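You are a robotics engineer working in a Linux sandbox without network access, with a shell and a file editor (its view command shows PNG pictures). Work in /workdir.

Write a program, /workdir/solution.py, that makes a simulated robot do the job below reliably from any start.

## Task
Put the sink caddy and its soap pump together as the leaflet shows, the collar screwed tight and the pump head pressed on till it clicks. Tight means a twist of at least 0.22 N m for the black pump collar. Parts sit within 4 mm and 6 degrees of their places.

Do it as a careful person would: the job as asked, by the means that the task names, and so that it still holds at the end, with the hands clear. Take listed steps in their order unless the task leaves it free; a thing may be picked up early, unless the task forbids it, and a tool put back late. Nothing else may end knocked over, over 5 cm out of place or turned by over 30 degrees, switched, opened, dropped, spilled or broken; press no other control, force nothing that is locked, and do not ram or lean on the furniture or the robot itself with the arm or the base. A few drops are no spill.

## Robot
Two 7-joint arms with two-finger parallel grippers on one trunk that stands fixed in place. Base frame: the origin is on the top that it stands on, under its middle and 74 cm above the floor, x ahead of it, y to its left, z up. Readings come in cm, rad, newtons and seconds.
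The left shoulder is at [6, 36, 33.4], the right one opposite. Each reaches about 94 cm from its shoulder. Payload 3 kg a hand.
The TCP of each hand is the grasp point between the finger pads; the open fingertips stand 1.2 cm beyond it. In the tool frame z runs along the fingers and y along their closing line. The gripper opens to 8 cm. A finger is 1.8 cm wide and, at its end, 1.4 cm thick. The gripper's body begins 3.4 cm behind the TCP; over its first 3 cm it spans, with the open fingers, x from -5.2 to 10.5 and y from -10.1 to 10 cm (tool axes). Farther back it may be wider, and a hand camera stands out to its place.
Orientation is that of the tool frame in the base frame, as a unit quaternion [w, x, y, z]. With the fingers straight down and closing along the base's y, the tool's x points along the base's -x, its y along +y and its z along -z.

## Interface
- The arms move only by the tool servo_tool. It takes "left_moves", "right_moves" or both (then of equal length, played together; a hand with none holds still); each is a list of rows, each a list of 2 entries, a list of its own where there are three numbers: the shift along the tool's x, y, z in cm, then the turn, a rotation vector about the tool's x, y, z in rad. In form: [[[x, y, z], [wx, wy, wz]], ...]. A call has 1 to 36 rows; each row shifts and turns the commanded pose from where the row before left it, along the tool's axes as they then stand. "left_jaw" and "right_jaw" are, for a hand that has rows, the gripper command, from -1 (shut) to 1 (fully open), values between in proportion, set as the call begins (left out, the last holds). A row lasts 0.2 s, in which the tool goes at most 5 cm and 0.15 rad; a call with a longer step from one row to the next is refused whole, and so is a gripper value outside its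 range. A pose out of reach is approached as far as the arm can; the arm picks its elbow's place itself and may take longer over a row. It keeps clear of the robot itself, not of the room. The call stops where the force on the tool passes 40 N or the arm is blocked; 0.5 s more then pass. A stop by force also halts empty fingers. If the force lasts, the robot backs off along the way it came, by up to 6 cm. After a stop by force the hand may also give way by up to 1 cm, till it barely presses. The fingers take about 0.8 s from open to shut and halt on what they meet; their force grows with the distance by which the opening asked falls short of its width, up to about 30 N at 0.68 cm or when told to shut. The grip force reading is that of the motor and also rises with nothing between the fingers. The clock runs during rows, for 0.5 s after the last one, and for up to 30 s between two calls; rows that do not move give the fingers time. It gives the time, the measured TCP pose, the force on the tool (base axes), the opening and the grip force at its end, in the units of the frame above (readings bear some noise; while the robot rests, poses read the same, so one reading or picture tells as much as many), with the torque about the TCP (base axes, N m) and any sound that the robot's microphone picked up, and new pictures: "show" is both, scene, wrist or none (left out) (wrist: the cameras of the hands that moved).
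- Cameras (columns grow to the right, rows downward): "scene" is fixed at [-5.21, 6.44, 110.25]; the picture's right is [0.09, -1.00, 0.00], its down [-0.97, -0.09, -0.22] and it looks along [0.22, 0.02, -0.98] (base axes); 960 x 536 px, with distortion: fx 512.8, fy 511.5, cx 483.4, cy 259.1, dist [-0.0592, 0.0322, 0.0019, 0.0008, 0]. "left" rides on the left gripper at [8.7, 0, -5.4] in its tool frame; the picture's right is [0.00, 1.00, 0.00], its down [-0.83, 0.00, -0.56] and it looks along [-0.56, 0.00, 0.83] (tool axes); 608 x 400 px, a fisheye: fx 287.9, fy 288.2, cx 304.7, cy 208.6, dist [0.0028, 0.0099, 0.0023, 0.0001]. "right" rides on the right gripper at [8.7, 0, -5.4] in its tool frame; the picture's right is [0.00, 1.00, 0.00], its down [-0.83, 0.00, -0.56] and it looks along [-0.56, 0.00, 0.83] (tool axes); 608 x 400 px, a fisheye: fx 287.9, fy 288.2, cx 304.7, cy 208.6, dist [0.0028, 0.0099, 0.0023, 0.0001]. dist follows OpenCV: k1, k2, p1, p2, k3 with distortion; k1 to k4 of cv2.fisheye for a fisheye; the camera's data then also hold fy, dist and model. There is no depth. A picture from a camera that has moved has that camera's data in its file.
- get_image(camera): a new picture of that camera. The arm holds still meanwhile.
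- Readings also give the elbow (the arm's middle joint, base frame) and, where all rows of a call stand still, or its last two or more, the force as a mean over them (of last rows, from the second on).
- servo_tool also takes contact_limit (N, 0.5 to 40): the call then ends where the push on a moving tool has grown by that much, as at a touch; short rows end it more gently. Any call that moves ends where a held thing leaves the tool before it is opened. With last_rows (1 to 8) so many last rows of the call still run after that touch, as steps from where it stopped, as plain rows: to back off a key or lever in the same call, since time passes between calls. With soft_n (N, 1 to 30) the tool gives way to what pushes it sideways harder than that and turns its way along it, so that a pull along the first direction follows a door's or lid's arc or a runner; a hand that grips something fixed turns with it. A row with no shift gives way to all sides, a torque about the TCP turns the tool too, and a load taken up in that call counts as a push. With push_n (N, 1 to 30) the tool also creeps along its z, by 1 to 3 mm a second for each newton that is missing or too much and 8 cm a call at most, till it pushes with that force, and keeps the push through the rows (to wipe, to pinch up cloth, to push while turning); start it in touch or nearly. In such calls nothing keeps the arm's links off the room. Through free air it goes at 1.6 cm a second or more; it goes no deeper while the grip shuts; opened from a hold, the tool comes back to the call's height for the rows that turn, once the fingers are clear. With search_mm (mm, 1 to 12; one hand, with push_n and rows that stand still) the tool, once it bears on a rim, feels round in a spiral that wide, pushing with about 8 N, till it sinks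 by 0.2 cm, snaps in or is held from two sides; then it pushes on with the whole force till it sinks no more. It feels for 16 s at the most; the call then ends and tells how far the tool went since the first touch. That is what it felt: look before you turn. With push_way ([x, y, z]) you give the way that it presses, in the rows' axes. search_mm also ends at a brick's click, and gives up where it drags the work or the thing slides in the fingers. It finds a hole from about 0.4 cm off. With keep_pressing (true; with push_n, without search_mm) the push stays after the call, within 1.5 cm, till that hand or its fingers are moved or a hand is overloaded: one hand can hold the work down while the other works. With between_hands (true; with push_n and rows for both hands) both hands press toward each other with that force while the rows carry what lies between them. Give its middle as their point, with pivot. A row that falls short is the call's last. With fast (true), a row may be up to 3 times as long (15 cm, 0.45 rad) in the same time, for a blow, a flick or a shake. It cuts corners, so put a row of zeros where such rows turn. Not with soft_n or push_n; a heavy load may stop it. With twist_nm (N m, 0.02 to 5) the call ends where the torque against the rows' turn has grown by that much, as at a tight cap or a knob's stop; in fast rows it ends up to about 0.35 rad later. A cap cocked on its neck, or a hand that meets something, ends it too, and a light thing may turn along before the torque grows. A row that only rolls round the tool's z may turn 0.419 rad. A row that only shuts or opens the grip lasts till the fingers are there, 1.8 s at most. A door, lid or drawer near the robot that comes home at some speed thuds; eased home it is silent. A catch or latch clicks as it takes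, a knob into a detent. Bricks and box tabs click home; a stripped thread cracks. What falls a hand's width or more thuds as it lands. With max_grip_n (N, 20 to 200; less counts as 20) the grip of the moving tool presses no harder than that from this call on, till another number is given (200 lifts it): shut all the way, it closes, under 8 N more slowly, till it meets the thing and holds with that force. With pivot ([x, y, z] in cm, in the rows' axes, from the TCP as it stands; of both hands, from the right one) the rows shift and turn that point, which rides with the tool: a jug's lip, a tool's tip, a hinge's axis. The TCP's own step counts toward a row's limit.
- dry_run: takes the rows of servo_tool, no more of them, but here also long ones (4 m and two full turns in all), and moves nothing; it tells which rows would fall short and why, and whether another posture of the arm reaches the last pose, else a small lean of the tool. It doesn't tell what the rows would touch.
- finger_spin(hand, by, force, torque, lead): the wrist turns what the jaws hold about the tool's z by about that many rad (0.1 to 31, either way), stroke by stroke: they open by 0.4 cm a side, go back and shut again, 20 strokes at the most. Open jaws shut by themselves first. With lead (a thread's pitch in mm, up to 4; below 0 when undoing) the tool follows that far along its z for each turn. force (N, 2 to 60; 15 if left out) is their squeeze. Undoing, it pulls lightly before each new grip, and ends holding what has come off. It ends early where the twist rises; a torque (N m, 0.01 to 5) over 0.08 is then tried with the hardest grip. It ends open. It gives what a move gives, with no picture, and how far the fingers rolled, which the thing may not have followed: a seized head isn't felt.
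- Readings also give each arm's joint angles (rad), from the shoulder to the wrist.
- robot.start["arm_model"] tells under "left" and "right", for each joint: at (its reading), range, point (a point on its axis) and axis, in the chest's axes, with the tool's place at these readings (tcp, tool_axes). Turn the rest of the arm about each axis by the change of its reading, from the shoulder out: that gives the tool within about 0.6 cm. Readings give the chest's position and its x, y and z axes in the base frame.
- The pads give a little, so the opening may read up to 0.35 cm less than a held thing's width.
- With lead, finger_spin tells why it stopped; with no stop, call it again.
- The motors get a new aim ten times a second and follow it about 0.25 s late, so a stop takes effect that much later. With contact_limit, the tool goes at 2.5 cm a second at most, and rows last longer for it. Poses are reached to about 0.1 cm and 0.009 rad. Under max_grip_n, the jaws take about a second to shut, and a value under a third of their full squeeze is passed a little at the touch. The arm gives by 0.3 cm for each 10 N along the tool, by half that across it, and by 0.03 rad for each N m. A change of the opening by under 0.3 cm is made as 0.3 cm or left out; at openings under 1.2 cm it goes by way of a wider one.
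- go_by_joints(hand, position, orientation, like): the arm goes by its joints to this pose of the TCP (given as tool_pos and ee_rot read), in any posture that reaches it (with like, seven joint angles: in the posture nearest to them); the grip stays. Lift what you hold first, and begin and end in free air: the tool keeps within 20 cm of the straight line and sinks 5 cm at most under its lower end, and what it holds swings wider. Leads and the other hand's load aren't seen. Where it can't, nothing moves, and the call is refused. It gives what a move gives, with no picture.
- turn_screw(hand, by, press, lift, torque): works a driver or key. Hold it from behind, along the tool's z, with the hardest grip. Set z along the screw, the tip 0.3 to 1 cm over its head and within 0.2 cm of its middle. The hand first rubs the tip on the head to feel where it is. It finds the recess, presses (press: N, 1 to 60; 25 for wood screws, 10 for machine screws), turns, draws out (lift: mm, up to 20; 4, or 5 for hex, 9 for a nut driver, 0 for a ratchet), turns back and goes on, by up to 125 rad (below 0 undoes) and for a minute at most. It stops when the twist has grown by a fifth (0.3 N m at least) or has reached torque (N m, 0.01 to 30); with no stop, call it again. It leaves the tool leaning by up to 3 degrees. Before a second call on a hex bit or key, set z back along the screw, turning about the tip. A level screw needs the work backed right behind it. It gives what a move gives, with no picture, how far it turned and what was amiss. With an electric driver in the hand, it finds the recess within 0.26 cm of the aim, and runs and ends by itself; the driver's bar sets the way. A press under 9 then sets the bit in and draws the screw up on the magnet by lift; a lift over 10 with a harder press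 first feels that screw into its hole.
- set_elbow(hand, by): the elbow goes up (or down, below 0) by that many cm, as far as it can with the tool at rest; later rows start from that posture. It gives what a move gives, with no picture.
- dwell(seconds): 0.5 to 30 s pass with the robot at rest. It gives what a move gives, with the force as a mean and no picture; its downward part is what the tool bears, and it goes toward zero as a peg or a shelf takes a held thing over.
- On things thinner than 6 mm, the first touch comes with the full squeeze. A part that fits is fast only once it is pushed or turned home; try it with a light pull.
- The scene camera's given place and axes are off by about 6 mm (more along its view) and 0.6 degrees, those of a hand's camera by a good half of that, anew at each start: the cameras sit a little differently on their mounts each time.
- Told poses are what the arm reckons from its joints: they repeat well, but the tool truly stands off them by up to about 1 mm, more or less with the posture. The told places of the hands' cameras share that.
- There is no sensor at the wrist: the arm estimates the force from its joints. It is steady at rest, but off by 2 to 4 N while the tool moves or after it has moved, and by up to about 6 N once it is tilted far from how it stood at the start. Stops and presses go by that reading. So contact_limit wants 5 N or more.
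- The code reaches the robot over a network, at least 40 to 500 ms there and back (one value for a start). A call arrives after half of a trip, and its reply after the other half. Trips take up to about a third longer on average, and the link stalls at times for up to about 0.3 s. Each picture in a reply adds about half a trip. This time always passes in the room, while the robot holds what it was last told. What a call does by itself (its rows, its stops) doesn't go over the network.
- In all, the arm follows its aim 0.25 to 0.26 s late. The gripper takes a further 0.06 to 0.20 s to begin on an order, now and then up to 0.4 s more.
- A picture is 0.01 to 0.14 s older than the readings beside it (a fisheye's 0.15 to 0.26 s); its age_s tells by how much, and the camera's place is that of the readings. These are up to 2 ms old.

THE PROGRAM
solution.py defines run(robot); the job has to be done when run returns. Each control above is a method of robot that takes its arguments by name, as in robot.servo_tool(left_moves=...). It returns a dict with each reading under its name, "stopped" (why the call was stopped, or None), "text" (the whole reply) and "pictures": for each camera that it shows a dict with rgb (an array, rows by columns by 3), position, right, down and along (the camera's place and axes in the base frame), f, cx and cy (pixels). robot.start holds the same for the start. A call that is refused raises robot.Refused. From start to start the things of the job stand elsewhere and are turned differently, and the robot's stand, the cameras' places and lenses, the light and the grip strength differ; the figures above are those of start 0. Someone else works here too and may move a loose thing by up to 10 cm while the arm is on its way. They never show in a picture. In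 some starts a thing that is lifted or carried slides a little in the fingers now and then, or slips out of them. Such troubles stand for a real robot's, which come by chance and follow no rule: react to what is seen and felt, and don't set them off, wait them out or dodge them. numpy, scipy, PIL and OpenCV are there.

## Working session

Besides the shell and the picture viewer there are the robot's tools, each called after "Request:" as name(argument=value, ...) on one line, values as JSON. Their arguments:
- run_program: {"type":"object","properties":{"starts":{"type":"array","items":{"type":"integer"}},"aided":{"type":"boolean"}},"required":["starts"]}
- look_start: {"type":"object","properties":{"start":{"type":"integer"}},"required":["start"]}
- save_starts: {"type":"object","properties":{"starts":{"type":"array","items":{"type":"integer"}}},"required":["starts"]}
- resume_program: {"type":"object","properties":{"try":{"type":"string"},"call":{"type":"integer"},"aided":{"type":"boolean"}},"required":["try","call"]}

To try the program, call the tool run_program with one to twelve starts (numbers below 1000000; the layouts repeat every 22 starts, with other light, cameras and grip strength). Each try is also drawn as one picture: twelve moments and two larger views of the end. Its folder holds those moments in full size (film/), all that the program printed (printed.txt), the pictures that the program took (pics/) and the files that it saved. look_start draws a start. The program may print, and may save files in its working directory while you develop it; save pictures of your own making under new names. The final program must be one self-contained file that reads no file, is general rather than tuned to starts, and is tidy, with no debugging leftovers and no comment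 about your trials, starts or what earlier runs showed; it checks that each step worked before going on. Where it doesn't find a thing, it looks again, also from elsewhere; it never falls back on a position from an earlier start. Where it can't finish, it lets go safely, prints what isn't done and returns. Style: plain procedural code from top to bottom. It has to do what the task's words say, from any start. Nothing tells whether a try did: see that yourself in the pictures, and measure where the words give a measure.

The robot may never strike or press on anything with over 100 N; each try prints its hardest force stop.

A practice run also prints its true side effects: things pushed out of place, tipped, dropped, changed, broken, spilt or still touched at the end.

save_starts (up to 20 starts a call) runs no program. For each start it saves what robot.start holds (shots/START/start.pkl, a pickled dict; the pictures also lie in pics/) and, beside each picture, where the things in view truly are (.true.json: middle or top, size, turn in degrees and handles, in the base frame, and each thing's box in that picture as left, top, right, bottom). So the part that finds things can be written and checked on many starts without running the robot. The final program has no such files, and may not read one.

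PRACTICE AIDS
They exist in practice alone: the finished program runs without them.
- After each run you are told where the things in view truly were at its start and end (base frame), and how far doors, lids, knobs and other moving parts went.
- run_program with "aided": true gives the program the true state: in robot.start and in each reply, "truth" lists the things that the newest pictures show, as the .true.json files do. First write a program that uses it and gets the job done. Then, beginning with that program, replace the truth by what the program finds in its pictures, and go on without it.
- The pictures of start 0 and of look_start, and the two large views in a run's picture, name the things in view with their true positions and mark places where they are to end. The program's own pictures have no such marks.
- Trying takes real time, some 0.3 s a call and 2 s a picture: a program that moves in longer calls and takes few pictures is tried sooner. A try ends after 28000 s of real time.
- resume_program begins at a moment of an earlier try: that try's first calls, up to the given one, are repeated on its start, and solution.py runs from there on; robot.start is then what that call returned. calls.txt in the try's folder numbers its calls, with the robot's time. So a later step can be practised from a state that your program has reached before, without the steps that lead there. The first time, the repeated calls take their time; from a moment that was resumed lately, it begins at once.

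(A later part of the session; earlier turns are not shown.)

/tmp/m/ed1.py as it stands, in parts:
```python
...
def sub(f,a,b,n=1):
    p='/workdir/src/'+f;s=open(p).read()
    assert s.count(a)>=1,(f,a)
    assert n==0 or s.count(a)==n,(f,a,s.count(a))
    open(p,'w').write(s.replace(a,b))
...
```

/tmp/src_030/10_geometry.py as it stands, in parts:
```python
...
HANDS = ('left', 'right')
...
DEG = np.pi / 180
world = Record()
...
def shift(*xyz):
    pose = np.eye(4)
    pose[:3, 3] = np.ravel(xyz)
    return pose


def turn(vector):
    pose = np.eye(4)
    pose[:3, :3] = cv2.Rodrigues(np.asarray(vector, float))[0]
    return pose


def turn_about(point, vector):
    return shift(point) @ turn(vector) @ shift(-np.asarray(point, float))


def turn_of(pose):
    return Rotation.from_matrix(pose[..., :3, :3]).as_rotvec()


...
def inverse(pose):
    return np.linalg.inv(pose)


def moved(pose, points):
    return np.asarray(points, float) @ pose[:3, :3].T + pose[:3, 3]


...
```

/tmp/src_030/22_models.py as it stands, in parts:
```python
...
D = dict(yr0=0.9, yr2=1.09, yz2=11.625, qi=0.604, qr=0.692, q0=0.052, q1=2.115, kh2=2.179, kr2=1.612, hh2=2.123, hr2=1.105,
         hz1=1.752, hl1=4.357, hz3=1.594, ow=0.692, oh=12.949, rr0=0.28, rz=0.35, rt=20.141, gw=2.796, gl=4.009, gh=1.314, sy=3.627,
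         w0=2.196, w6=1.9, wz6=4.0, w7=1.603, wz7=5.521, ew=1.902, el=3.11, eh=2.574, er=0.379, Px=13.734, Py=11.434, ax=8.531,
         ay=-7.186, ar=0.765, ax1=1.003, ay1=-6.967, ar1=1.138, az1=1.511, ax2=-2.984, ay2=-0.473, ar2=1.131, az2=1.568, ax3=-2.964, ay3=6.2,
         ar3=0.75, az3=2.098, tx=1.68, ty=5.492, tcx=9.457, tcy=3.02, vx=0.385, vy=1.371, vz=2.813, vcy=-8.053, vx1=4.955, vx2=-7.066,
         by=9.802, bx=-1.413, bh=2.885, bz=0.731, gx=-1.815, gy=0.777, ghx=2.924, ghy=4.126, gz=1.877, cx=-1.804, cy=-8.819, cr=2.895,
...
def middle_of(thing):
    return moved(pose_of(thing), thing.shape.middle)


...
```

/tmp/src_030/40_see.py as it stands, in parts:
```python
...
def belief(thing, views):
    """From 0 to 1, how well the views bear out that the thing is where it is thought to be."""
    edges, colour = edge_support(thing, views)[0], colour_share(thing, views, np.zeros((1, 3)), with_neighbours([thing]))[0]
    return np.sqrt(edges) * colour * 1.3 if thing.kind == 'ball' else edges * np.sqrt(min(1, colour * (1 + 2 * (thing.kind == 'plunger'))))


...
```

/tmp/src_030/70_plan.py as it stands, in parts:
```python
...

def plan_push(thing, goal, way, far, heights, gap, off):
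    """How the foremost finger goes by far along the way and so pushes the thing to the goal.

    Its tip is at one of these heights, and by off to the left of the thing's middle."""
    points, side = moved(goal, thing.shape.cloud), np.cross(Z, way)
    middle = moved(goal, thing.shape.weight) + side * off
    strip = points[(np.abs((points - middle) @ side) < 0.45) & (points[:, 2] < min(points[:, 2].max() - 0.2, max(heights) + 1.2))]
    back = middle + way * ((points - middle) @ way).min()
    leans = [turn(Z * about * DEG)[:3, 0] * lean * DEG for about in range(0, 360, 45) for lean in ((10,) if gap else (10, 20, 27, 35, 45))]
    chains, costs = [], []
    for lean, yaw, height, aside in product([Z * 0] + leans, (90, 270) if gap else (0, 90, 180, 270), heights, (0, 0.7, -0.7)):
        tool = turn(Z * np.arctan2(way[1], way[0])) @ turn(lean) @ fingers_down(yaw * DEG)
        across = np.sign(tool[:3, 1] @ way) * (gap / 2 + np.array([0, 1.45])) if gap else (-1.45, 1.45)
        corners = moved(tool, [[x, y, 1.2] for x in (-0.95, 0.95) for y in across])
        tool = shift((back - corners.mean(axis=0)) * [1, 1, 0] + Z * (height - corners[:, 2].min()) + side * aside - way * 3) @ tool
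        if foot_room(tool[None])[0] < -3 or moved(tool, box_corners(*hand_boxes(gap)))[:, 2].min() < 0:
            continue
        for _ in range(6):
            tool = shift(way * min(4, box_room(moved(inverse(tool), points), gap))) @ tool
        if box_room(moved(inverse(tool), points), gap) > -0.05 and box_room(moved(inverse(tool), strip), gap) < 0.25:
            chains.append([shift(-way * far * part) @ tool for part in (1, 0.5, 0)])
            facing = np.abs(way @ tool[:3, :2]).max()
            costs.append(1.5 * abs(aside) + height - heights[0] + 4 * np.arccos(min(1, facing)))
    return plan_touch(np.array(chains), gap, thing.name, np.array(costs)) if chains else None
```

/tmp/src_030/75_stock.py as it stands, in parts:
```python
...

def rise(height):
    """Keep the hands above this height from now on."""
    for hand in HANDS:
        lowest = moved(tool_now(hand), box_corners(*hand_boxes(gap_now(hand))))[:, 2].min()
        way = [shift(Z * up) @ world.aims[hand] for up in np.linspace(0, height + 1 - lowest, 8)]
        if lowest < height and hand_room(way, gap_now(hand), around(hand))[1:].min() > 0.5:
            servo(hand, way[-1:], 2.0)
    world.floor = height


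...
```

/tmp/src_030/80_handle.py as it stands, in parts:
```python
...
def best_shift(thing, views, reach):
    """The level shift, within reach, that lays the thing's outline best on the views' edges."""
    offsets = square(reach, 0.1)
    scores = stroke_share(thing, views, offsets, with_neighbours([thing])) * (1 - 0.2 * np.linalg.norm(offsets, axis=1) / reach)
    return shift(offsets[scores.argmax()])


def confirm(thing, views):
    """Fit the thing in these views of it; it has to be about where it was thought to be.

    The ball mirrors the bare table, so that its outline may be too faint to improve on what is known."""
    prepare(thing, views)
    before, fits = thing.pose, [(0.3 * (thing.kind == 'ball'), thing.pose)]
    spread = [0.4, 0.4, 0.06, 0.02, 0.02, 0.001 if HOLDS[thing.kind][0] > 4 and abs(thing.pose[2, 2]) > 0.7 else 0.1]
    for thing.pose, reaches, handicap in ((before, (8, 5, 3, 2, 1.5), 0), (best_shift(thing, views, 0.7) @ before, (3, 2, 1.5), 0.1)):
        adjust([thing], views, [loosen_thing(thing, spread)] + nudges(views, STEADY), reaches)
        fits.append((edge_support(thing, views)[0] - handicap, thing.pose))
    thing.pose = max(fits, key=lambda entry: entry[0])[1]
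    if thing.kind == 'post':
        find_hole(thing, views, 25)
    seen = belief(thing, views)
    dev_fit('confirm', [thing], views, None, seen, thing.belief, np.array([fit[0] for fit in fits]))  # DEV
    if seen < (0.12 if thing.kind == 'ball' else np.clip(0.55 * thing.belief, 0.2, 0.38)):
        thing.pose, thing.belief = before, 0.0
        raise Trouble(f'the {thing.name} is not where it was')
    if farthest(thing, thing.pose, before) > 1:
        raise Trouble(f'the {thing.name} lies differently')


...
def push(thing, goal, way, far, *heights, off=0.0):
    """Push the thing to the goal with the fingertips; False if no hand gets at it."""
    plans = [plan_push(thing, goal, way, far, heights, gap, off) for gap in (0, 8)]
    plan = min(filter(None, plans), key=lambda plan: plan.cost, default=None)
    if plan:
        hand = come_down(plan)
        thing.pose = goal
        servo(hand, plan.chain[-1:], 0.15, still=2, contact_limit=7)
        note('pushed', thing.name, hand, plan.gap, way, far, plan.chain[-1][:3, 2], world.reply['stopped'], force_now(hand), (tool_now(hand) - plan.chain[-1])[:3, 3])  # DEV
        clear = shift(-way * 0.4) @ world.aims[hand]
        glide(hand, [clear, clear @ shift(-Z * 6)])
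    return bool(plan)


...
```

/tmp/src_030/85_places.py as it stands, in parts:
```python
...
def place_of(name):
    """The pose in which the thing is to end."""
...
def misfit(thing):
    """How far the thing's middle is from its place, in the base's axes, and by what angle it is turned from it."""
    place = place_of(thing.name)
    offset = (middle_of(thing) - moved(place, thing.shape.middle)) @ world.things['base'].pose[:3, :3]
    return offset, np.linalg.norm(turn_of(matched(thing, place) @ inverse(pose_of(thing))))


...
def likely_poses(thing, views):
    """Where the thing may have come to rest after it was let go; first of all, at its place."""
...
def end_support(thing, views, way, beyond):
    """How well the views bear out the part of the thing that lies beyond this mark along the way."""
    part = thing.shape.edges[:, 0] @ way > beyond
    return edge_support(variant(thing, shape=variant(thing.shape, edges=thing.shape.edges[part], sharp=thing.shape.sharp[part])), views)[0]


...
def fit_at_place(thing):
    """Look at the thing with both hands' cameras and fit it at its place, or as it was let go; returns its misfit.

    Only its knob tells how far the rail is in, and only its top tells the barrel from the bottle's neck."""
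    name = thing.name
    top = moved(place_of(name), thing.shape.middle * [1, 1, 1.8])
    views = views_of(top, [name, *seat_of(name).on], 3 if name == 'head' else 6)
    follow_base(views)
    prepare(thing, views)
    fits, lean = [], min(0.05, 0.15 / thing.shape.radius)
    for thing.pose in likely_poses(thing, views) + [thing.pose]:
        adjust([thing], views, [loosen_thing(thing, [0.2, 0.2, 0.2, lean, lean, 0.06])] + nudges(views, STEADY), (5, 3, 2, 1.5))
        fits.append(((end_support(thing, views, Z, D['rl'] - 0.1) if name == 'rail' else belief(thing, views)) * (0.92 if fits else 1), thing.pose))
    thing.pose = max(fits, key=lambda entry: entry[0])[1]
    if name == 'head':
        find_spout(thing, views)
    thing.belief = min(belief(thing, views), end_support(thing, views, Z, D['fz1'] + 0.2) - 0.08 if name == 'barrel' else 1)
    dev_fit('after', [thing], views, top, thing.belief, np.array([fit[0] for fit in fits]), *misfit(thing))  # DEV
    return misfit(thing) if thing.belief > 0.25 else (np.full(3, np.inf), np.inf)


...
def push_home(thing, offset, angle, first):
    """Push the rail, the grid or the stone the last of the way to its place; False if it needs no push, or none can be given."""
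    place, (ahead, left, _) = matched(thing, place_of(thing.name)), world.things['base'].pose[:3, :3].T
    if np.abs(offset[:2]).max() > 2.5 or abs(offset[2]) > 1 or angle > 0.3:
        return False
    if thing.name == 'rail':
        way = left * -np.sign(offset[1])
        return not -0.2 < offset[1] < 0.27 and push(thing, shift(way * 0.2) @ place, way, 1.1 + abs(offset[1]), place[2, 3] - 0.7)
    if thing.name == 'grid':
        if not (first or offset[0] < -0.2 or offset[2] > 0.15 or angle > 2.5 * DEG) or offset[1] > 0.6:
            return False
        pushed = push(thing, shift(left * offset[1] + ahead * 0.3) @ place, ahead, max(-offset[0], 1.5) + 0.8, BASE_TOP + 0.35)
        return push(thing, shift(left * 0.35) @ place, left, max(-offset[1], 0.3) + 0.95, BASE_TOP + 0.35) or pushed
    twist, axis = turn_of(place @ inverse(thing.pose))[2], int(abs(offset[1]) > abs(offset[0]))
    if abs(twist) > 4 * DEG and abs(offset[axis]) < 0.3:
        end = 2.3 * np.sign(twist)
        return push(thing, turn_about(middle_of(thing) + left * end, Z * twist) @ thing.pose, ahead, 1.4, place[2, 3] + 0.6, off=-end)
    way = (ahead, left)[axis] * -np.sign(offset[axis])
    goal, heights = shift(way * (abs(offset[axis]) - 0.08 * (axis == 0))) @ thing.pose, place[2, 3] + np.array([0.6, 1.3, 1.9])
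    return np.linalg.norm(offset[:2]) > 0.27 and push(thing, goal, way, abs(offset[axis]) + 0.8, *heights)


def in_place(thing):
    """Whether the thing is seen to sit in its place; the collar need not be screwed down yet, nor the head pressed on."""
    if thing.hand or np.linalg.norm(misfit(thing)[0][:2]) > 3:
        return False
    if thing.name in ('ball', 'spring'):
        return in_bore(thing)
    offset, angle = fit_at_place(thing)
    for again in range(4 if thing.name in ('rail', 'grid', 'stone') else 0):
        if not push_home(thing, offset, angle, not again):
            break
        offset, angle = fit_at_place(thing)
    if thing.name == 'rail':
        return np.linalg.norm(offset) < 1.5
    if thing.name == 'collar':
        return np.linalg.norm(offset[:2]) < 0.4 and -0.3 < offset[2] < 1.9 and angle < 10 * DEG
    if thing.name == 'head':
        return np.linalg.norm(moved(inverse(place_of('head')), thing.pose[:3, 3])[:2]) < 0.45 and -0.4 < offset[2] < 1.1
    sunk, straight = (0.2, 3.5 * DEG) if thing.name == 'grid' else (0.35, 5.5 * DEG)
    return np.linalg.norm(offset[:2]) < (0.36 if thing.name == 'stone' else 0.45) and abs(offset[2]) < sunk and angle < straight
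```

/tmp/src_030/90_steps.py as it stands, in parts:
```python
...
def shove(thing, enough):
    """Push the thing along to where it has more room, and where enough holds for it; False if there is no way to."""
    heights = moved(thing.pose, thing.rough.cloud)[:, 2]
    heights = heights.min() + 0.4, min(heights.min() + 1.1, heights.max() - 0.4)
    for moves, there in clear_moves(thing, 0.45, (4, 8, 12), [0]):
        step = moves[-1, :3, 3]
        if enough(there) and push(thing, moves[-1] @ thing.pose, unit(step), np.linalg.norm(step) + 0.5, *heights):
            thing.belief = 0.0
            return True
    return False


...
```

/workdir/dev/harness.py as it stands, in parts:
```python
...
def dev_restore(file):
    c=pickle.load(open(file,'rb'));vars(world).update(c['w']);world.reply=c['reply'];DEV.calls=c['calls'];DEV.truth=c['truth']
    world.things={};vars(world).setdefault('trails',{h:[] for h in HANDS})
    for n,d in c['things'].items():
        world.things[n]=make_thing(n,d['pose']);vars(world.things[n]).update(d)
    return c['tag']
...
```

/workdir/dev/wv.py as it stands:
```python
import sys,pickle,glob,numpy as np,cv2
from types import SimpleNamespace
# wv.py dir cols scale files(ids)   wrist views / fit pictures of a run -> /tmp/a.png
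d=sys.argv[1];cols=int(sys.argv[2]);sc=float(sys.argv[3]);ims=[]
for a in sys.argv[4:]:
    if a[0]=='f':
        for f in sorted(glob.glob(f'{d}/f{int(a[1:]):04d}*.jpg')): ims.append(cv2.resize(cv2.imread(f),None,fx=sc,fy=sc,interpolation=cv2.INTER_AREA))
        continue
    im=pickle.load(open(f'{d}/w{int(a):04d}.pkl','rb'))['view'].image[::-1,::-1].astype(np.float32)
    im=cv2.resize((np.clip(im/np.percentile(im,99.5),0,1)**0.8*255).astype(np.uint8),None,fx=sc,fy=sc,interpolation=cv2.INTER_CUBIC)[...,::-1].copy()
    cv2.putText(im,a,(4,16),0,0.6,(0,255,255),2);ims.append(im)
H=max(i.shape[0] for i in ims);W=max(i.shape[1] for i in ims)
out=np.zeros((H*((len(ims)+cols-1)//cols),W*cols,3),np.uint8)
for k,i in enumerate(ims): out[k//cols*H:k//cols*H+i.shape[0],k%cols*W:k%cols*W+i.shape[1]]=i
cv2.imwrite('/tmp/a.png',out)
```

```bash
cd /workdir; sed -n 14,21p src/75_stock.py; sed -n 100,160p src/35_fit.py; grep -n "nudge" src/*.py | cut -c1-150; F='  try\|watch\|REFUSED\| base \|perch'; dev/lg.sh 030_start1038 . 170 | grep -v "$F" | grep "plunger\|MARK\|aside\|drag\|pushed" | head -16
```

```text
def hands_for(spot):
    return HANDS if spot[1] > 0 else HANDS[::-1]


def nudges(views, spread):
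    return [loosen([view], 'nudge', np.zeros(3), spread) for view in views]


def loosen(owners, key, pivot, spread):
    """Let these owners' poses move as one in a fit: about the pivot, by about spread (3 shifts, 3 turns) in their parent's axes."""
    return Record(owners=owners, key=key, pivot=pivot, change=np.eye(4), weight=1 / np.asarray(spread, float) ** 2)


def loosen_thing(thing, spread):
    return loosen([thing], 'pose', np.zeros(3) if thing.hand else moved(thing.pose, thing.shape.middle), spread)


def edge_rates(thing, view, found, loose):
    """By how many pixels each loose part's shifts and turns would move the found edge samples across their edges."""
    slope = np.stack([np.sum((project(view, found.points + 0.01 * axis) - found.spots) * found.normals, axis=1)
                      for axis in np.eye(3)], axis=1) / 0.01
    rates = np.zeros((len(slope), len(loose), 6))
    for k, part in enumerate(loose):
        if any(owner is thing for owner in part.owners):
            parent, sign = parent_pose(thing, view), 1
        elif (part.owners[0] is view and thing.hand != view.hand) or (part.owners[0] is world.mounts and part.key == view.hand):
            parent, sign = view.tools[view.hand], -1
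        else:
            continue
        lever = np.cross(found.points - moved(parent @ part.change, part.pivot), slope)
        rates[:, k] = sign * np.hstack([slope @ parent[:3, :3], lever @ parent[:3, :3]])
    return rates.reshape(len(slope), -1), slope


def adjust(things, views, loose, reaches=(6, 4, 2.5, 1.5), focus=None):
    """Move what is loose (things, views' nudges, cameras' mounts) till the things' outlines lie on the pictures' edges.

    Blur makes a thing look a little thicker or thinner than it is, so each may also swell a little in each view."""
    size = 6 * len(loose)
    blockers = with_neighbours(things)
    for reach in reaches:
        sights = [(thing, view, outline(thing, view, blockers)) for thing in things for view in views]
        sights = [sight for sight in sights if len(sight[2][0])]
        matrix = np.diag(np.concatenate([part.weight for part in loose] + [np.full(len(sights), 1 / SWELL ** 2)]))
        for _ in range(2 if sights else 0):
            gone = [[*(moved(part.change, part.pivot) - part.pivot), *turn_of(part.change)] for part in loose]
            pull = -matrix[:, :size] @ np.ravel(gone)
            rates, offsets, weights = [], [], []
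            for k, (thing, view, samples) in enumerate(sights):
                found = find_edges(thing, view, samples, reach)
                rate, slope = edge_rates(thing, view, found, loose)
                outward = np.sum(slope @ (parent_pose(thing, view) @ thing.pose)[:3, :3] * samples[2], axis=1)
                rates.append(np.hstack([rate, np.sign(outward)[:, None] * (np.arange(len(sights)) == k)]))
                offsets.append(found.offset)
                away = 0 if focus is None else np.linalg.norm(found.points - focus, axis=1) / 5
                weights.append(found.clear * found.length / 4 / (1 + away ** 4))
            rates, offsets, weights = np.vstack(rates), np.concatenate(offsets), np.concatenate(weights)
            step = np.zeros(len(matrix))
            for _ in range(5):
                trust = weights / (1 + ((offsets - rates @ step) / (0.4 * reach)) ** 2) ** 2 / (0.5 + 0.25 * reach) ** 2
                step = np.linalg.solve(matrix + (rates.T * trust) @ rates, pull + (rates.T * trust) @ offsets)
            for part, row in zip(loose, step[:size].reshape(-1, 6)):
                change = shift(row[:3]) @ turn_about(moved(part.change, part.pivot), row[3:])
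                part.change = change @ part.change
                for owner in part.owners:
                    slot = owner if owner is world.mounts else vars(owner)
                    slot[part.key] = change @ slot[part.key]


src/30_camera.py:11:    view = Record(image=picture['rgb'], hand=hand, told=told_camera(picture), nudge=np.eye(4),
src/30_camera.py:34:    return view.tools[view.hand] @ view.nudge @ world.mounts[view.hand] @ world.lenses[view.hand]
src/35_fit.py:9:    return view.tools[thing.hand] @ (view.nudge if thing.hand == view.hand else np.eye(4))
src/35_fit.py:127:    """Move what is loose (things, views' nudges, cameras' mounts) till the things' outlines lie on the pictures' edges.
src/75_stock.py:18:def nudges(views, spread):
src/75_stock.py:19:    return [loosen([view], 'nudge', np.zeros(3), spread) for view in views]
src/75_stock.py:116:        adjust(plates, views, loose + nudges(views, STEADY), (8, 5, 3, 2))
src/75_stock.py:168:    adjust([base], views, [loosen_thing(base, [0.4, 0.4, 0.001, 0.0001, 0.0001, 0.02])] + nudges(views, STEADY), (10, 6, 4, 2.5, 1
src/80_handle.py:46:        adjust([thing], views, [loosen_thing(thing, spread)] + nudges(views, STEADY), reaches)
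src/80_handle.py:174:             *nudges([view for view in views if view.hand != thing.hand], UNSURE)]
src/85_places.py:121:        adjust([thing], views, [loosen_thing(thing, [0.2, 0.2, 0.2, lean, lean, 0.06])] + nudges(views, STEADY), (5, 3, 2, 1.5))
src/85_places.py:134:    adjust([barrel], [view], nudges([view], UNSURE), (6, 4, 2), moved(barrel.pose, Z * D['yz']))
[42 t75] try plunger [35.47 32.03 0.6] 0.57 [35.6 30.16 0.61] 4
[42 t75] search plunger 0.57 [35.6 30.16 0.61] 94.57 TRUE 
[42 t75] === MARK free
[50 t128] try plunger [35.6 32.16 0.6] 0.45 [35.76 30.16 0.61] 3
[50 t128] search plunger 0.45 [35.76 30.16 0.61] 94.32 TRUE 
[57 t148] search plunger 0.52 [35.77 30.09 0.59] 93.72 TRUE 
[57 t148] aside plunger [11.68 12.62 0.88] [0.71 0.7 -0.08]
[62 t190] confirm plunger [35.6 30.06 0.58] s0.69 lean[0.57 -57.17] 0.69 0.52 [0. 0.49 0.59] TRUE 
[64 t194] confirm plunger [35.6 30.13 0.58] s0.75 lean[0.41 -57.18] 0.75 0.52 [0. 0.75 0.65] TRUE 
[66 t199] gripped plunger 1.33 1.44 [-2.2 -1.2 -1.2]
[68 t201] in hand plunger 0.81 ((0.81),([0.03,0.01,-0.04]),-1) ((0.67),([-0.09,0.01,0.07]),-2)
[71 t208] in hand plunger 0.65 ((0.65),([0.01,0. ,-0.]),-1) ((0.45),([-0.18,0.05,0.25]),-6)
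[75 t216] === MARK bottle
[104 t285] === MARK barrel
[129 t362] === MARK ball
[161 t424] === MARK spring
```

```bash
cd /workdir; export OPENBLAS_NUM_THREADS=1; ls runs/030_start1038/ | grep -E "^(w|f)01(7[5-9]|8|9[0-3])" | tr '\n' ' '; timeout 100 python dev/wv.py runs/030_start1038 3 0.7 f180 f183 f192 192 2>&1 | tail -2
```

```text
f0180_both.jpg f0183_both.jpg f0192_bore.jpg w0175.pkl w0179.pkl w0180.pkl w0182.pkl w0183.pkl w0192.pkl 
```

View /tmp/a.png

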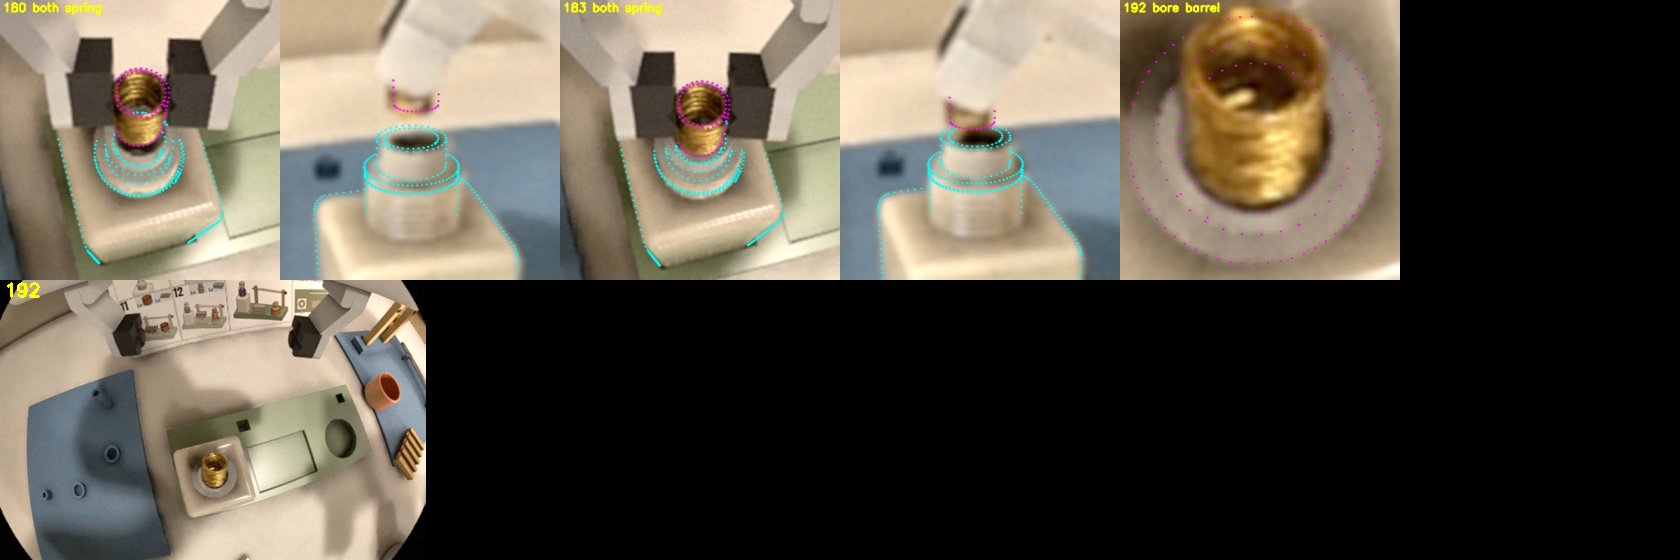

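```bash
cd /workdir; python - <<'E'
exec(open('/tmp/m/ed1.py').read())
# A: each trial fit starts from the same nudges
sub('75_stock.py','def rise(height):','''def snapshot(thing, views):
    """The thing's pose and the views' nudges, which a fit moves together."""
    return thing.pose, [view.nudge for view in views]


def restore(thing, views, pose, nudged):
    thing.pose = pose
    for view, nudge in zip(views, nudged):
        view.nudge = nudge


def rise(height):''')
sub('80_handle.py','''    before, fits = thing.pose, [(0.3 * (thing.kind == 'ball'), thing.pose)]
''','''    before, nudged = snapshot(thing, views)
    fits = [(0.3 * (thing.kind == 'ball'), (before, nudged))]
''')
sub('80_handle.py','''    for thing.pose, reaches, handicap in ((before, (8, 5, 3, 2, 1.5), 0), (best_shift(thing, views, 0.7) @ before, (3, 2, 1.5), 0.1)):
''','''    for pose, reaches, handicap in ((before, (8, 5, 3, 2, 1.5), 0), (best_shift(thing, views, 0.7) @ before, (3, 2, 1.5), 0.1)):
        restore(thing, views, pose, nudged)
''')
sub('80_handle.py','''- handicap, thing.pose))
    thing.pose = max(fits, key=lambda entry: entry[0])[1]
    if thing.kind == 'post':''','''- handicap, snapshot(thing, views)))
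    restore(thing, views, *max(fits, key=lambda entry: entry[0])[1])
    if thing.kind == 'post':''')
sub('85_places.py','''    fits, lean = [], min(0.05, 0.15 / thing.shape.radius)
    for thing.pose in likely_poses(thing, views) + [thing.pose]:
''','''    (before, nudged), fits, lean = snapshot(thing, views), [], min(0.05, 0.15 / thing.shape.radius)
    for pose in likely_poses(thing, views) + [before]:
        restore(thing, views, pose, nudged)
''')
sub('85_places.py','''        fits.append(((end_support(thing, views, Z, D['rl'] - 0.1) if name == 'rail' else belief(thing, views)) * (0.92 if fits else 1), thing.pose))
    thing.pose = max(fits, key=lambda entry: entry[0])[1]
''','''        support = end_support(thing, views, Z, D['rl'] - 0.1) if name == 'rail' else belief(thing, views)
        fits.append((support * (0.92 if fits else 1), snapshot(thing, views)))
    restore(thing, views, *max(fits, key=lambda entry: entry[0])[1])
''')
# B
s=open('/workdir/src/85_places.py').read()
a=s.index("    twist, axis = turn_of(place");b=s.index("def in_place")
s=s[:a]+'''    twist = turn_of(place @ inverse(thing.pose))[2]
    if abs(twist) > 4.8 * DEG and np.linalg.norm(offset[:2]) < 0.35:
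        end = 2.3 * np.sign(twist)
        return push(thing, turn_about(middle_of(thing) + left * end, Z * twist * 0.6) @ thing.pose, ahead, 1.4, place[2, 3] + 0.6, off=-end)
    for axis in np.argsort(-np.abs(offset[:2])) if np.linalg.norm(offset[:2]) > 0.27 else []:
        way, far = (ahead, left)[axis] * -np.sign(offset[axis]), abs(offset[axis]) - 0.08 * (axis == 0)
        if far > 0.1 and push(thing, shift(way * far) @ thing.pose, way, far + 0.8, *place[2, 3] + np.array([0.6, 1.3, 1.9])):
            return True
    return False


'''+s[b:]
open('/workdir/src/85_places.py','w').write(s)
sub('85_places.py',"np.linalg.norm(offset[:2]) < (0.36 if thing.name == 'stone' else 0.45) and","np.linalg.norm(offset[:2]) < 0.45 and")
sub('85_places.py',"(0.35, 5.5 * DEG)","(0.35, 6 * DEG)")
sub('90_steps.py','''    heights = moved(thing.pose, thing.rough.cloud)[:, 2]
''','''    if np.linalg.norm(misfit(thing)[0]) < 1:
        return False
    heights = moved(thing.pose, thing.rough.cloud)[:, 2]
''')
# side-finger pushes
sub('70_plan.py','''def plan_push(thing, goal, way, far, heights, gap, off):
    """How the foremost finger goes by far along the way and so pushes the thing to the goal.

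    Its tip is at one of these heights, and by off to the left of the thing's middle."""''','''def plan_push(thing, goal, way, far, heights, off, gap, finger=0):
    """How a finger goes by far along the way and so pushes the thing to the goal: the foremost one, or the edge of finger 1 or -1.

    Its tip is at one of these heights, and by off to the left of the thing's middle."""''')
sub('70_plan.py',"for lean in ((10,) if gap else (10, 20, 27, 35, 45))]","for lean in tilts]")
sub('70_plan.py',"    leans = [turn(Z * about","    tilts, yaws = ((10, 20, 30), (0, 180)) if finger else ((10,), (90, 270)) if gap else ((10, 20, 27, 35, 45), (0, 90, 180, 270))\n    leans = [turn(Z * about")
sub('70_plan.py',"(90, 270) if gap else (0, 90, 180, 270), heights,","yaws, heights,")
sub('70_plan.py',"across = np.sign(tool[:3, 1] @ way) *","across = (finger or np.sign(tool[:3, 1] @ way)) *")
sub('80_handle.py','''    plans = [plan_push(thing, goal, way, far, heights, gap, off) for gap in (0, 8)]
    plan = min(filter(None, plans), key=lambda plan: plan.cost, default=None)
''','''    for styles in (((0, 0), (8, 0)), ((8, 1), (8, -1))):
        plans = [plan_push(thing, goal, way, far, heights, off, gap, finger) for gap, finger in styles]
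        plan = min(filter(None, plans), key=lambda plan: plan.cost, default=None)
        if plan:
            break
''')
E
cat > /tmp/m/p1.py <<'E'
exec(open('/workdir/dev/lib.py').read())
exec(open('/workdir/dev/harness.py').read())
for d,ck in (('030_start1043',None),('028_start1023',None)):
    L=open('/workdir/runs/%s/log.txt'%d).read()
    import re
    call=int(re.findall(r'\[(\d+) [^\]]*\] === MARK stone',L)[0])
    dev_restore('/workdir/runs/%s/ck_%04d.pkl'%(d,call));t=world.things['stone']
    for h in HANDS: world.reply[h+'_joint angles']=world.arms[h].rest
    t.pose=shift(0.4,0,0)@place_of('stone');way=-X
    for gap,f in ((0,0),(8,0),(8,1),(8,-1)):
        t0=time.time();p=plan_push(t,shift(way*0.35)@t.pose,way,1.15,t.pose[2,3]+np.array([.6,1.3,1.9]),0,gap,f)
        print(d,gap,f,p and (p.hand,round(p.cost,1),p.chain[-1][:3,3]-t.pose[:3,3],p.chain[-1][:3,2],p.chain[-1][:3,1]),'%.0fs'%(time.time()-t0),flush=True)
E
cat > /tmp/m/b1.py <<'E'
exec(open('/workdir/dev/lib.py').read())
exec(open('/workdir/dev/harness.py').read())
import re,subprocess
print(open('/workdir/dev/wv.py').read()[:900])
E
export OPENBLAS_NUM_THREADS=1; timeout 200 python /tmp/m/p1.py; grep -a -h -A1 "slid spring stopped" runs/02[4-9]*/log.txt runs/03*/log.txt | sed -E 's/stopped in row.*got//' | cut -c1-130; grep -a -h "bore barrel.* spring" runs/02[4-9]*/log.txt runs/03*/log.txt | sed -E 's/.* spring ([0-9.]+).*/\1/' | sort -n | tr '\n' ' '; sed -n '/^def dev_view/,/^def dev_fit/p' dev/harness.py
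```

```text
030_start1043 0 0 None 6s
030_start1043 8 0 None 1s
030_start1043 8 1 None 2s
030_start1043 8 -1 None 2s
028_start1023 0 0 None 5s
028_start1023 8 0 None 1s
028_start1023 8 1 None 2s
028_start1023 8 -1 None 2s
[186 t375 r881] slid spring  short 0.77 [-6.4  4.3  0.6] [-0.04  0.05  0.77]
[187 t393 r936] searched None short 0.76 [-7.8  7.2  7.6] [-0.   -0.18  0.76] right joints allow a turn about the tool's z of: [1.
--
[193 t400 r954] slid spring  short 0.77 [-4.1  5.1  2.2] [-0.02  0.06  0.77]
[194 t418 r999] searched None short 0.77 [-5.8  6.4  5.9] [-0.05 -0.08  0.77] right joints allow a turn about the tool's z of: [1.
--
[203 t427 r1019] slid spring  short 1.13 [-3.9  5.   0.6] [0.09 0.04 1.13]
[204 t444 r1065] searched None short 0.75 [-3.2  6.7  7.8] [-0.14  0.41  0.75] right joints allow a turn about the tool's z of: [1
--
[219 t459 r1099] slid spring  short 0.64 [-3.   4.7  2.9] [0.01 0.02 0.64]
[220 t477 r1146] searched None short 0.33 [-7.4  5.1  7.6] [0.31 0.37 0.33] right joints allow a turn about the tool's z of: [1.39
--
[232 t488 r1173] slid spring  short 1.06 [-5.5  3.9  0.8] [0.01 0.03 1.06]
[233 t505 r1209] searched None short 0.77 [-6.5  4.6  5.6] [-0.09  0.67  0.77] right joints allow a turn about the tool's z of: [1
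--
[238 t511 r1222] slid spring  short 0.46 [-4.9  5.6  0.9] [0.08 0.02 0.46]
[239 t528 r1260] searched None short 0.09 [-4.4  6.   8. ] [-0.4  -0.    0.09] right joints allow a turn about the tool's z of: [1
--
[149 t366 r1445] slid spring  short 0.88 [-0.1 -1.3  0.5] [-0.03  0.01  0.88]
[150 t366 r1464] STOP servo_tool stopped in row 2 (right hand): it sank and bears again, or is held from two sides; the com [37.69
--
[158 t404 r1489] slid spring  short 0.86 [-1.7 -0.7  0.1] [ 0.   -0.02  0.86]
[159 t422 r1551] searched None short -0.08 [-3.1  1.1 10.7] [ 0.14 -0.3  -0.08] left joints allow a turn about the tool's z of: [3
--
[185 t477 r1693] slid spring  short 0.94 [0.1 0.  0. ] [0.08 0.01 0.94]
[186 t494 r1751] searched None short 0.19 [2.7 3.2 8.7] [ 0.02 -0.42  0.19] left joints allow a turn about the tool's z of: [3.84,
--
[155 t344 r1242] slid spring  short 0.76 [-0.2  0.5 -1.8] [ 0.06 -0.01  0.76]
[156 t362 r1291] searched None short -0.22 [-3.4  2.3  9.2] [ 0.09 -0.17 -0.22] left joints allow a turn about the tool's z of: [0
0.24 0.26 0.28 0.29 0.29 0.32 0.71 0.76 0.77 0.78 0.79 0.81 0.82 0.83 0.85 0.86 0.86 0.88 0.9 0.92 0.92 0.92 0.92 0.92 0.93 0.93 0.94 0.94 0.94 0.95 0.95 0.96 0.97 0.97 0.98 0.98 0.98 0.98 0.98 0.98 0.99 0.99 0.99 0.99 0.99 1.0 1.0 1.0 def dev_view(view):
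    view.id=DEV.calls
    pickle.dump(dict(view=slim(view),things=things_state(),mounts=world.mounts,truth=dict(DEV.truth)),open('w%04d.pkl'%DEV.calls,'wb'))
def dev_fit(tag,things,views,point=None,*extra,size=4.5):
```

```bash
cd /workdir; ls; wc -l src/*.py; cat /tmp/m/ed1.py
```

```text
dev
modes.json
pics
runs
shots
solution.py
src
start0
    77 src/10_geometry.py
    83 src/20_shapes.py
   107 src/22_models.py
   119 src/30_camera.py
   173 src/35_fit.py
   300 src/40_see.py
   215 src/50_arm.py
   241 src/60_motion.py
    93 src/65_watch.py
   230 src/70_plan.py
   188 src/75_stock.py
   291 src/80_handle.py
   201 src/85_places.py
   395 src/90_steps.py
  2713 total
import re
def sub(f,a,b,n=1):
    p='/workdir/src/'+f;s=open(p).read()
    assert s.count(a)>=1,(f,a)
    assert n==0 or s.count(a)==n,(f,a,s.count(a))
    open(p,'w').write(s.replace(a,b))
def subdef(f,name,new):
    p='/workdir/src/'+f;s=open(p).read()
    m=re.search(r'^def '+name+r'\(.*?(?=^def |^[A-Z#]|\Z)',s,re.S|re.M);assert m,name
    tail='\n\n\n' if m.end()<len(s) else '\n'
    open(p,'w').write(s[:m.start()]+(new.strip('\n')+tail if new else '')+s[m.end():])
```

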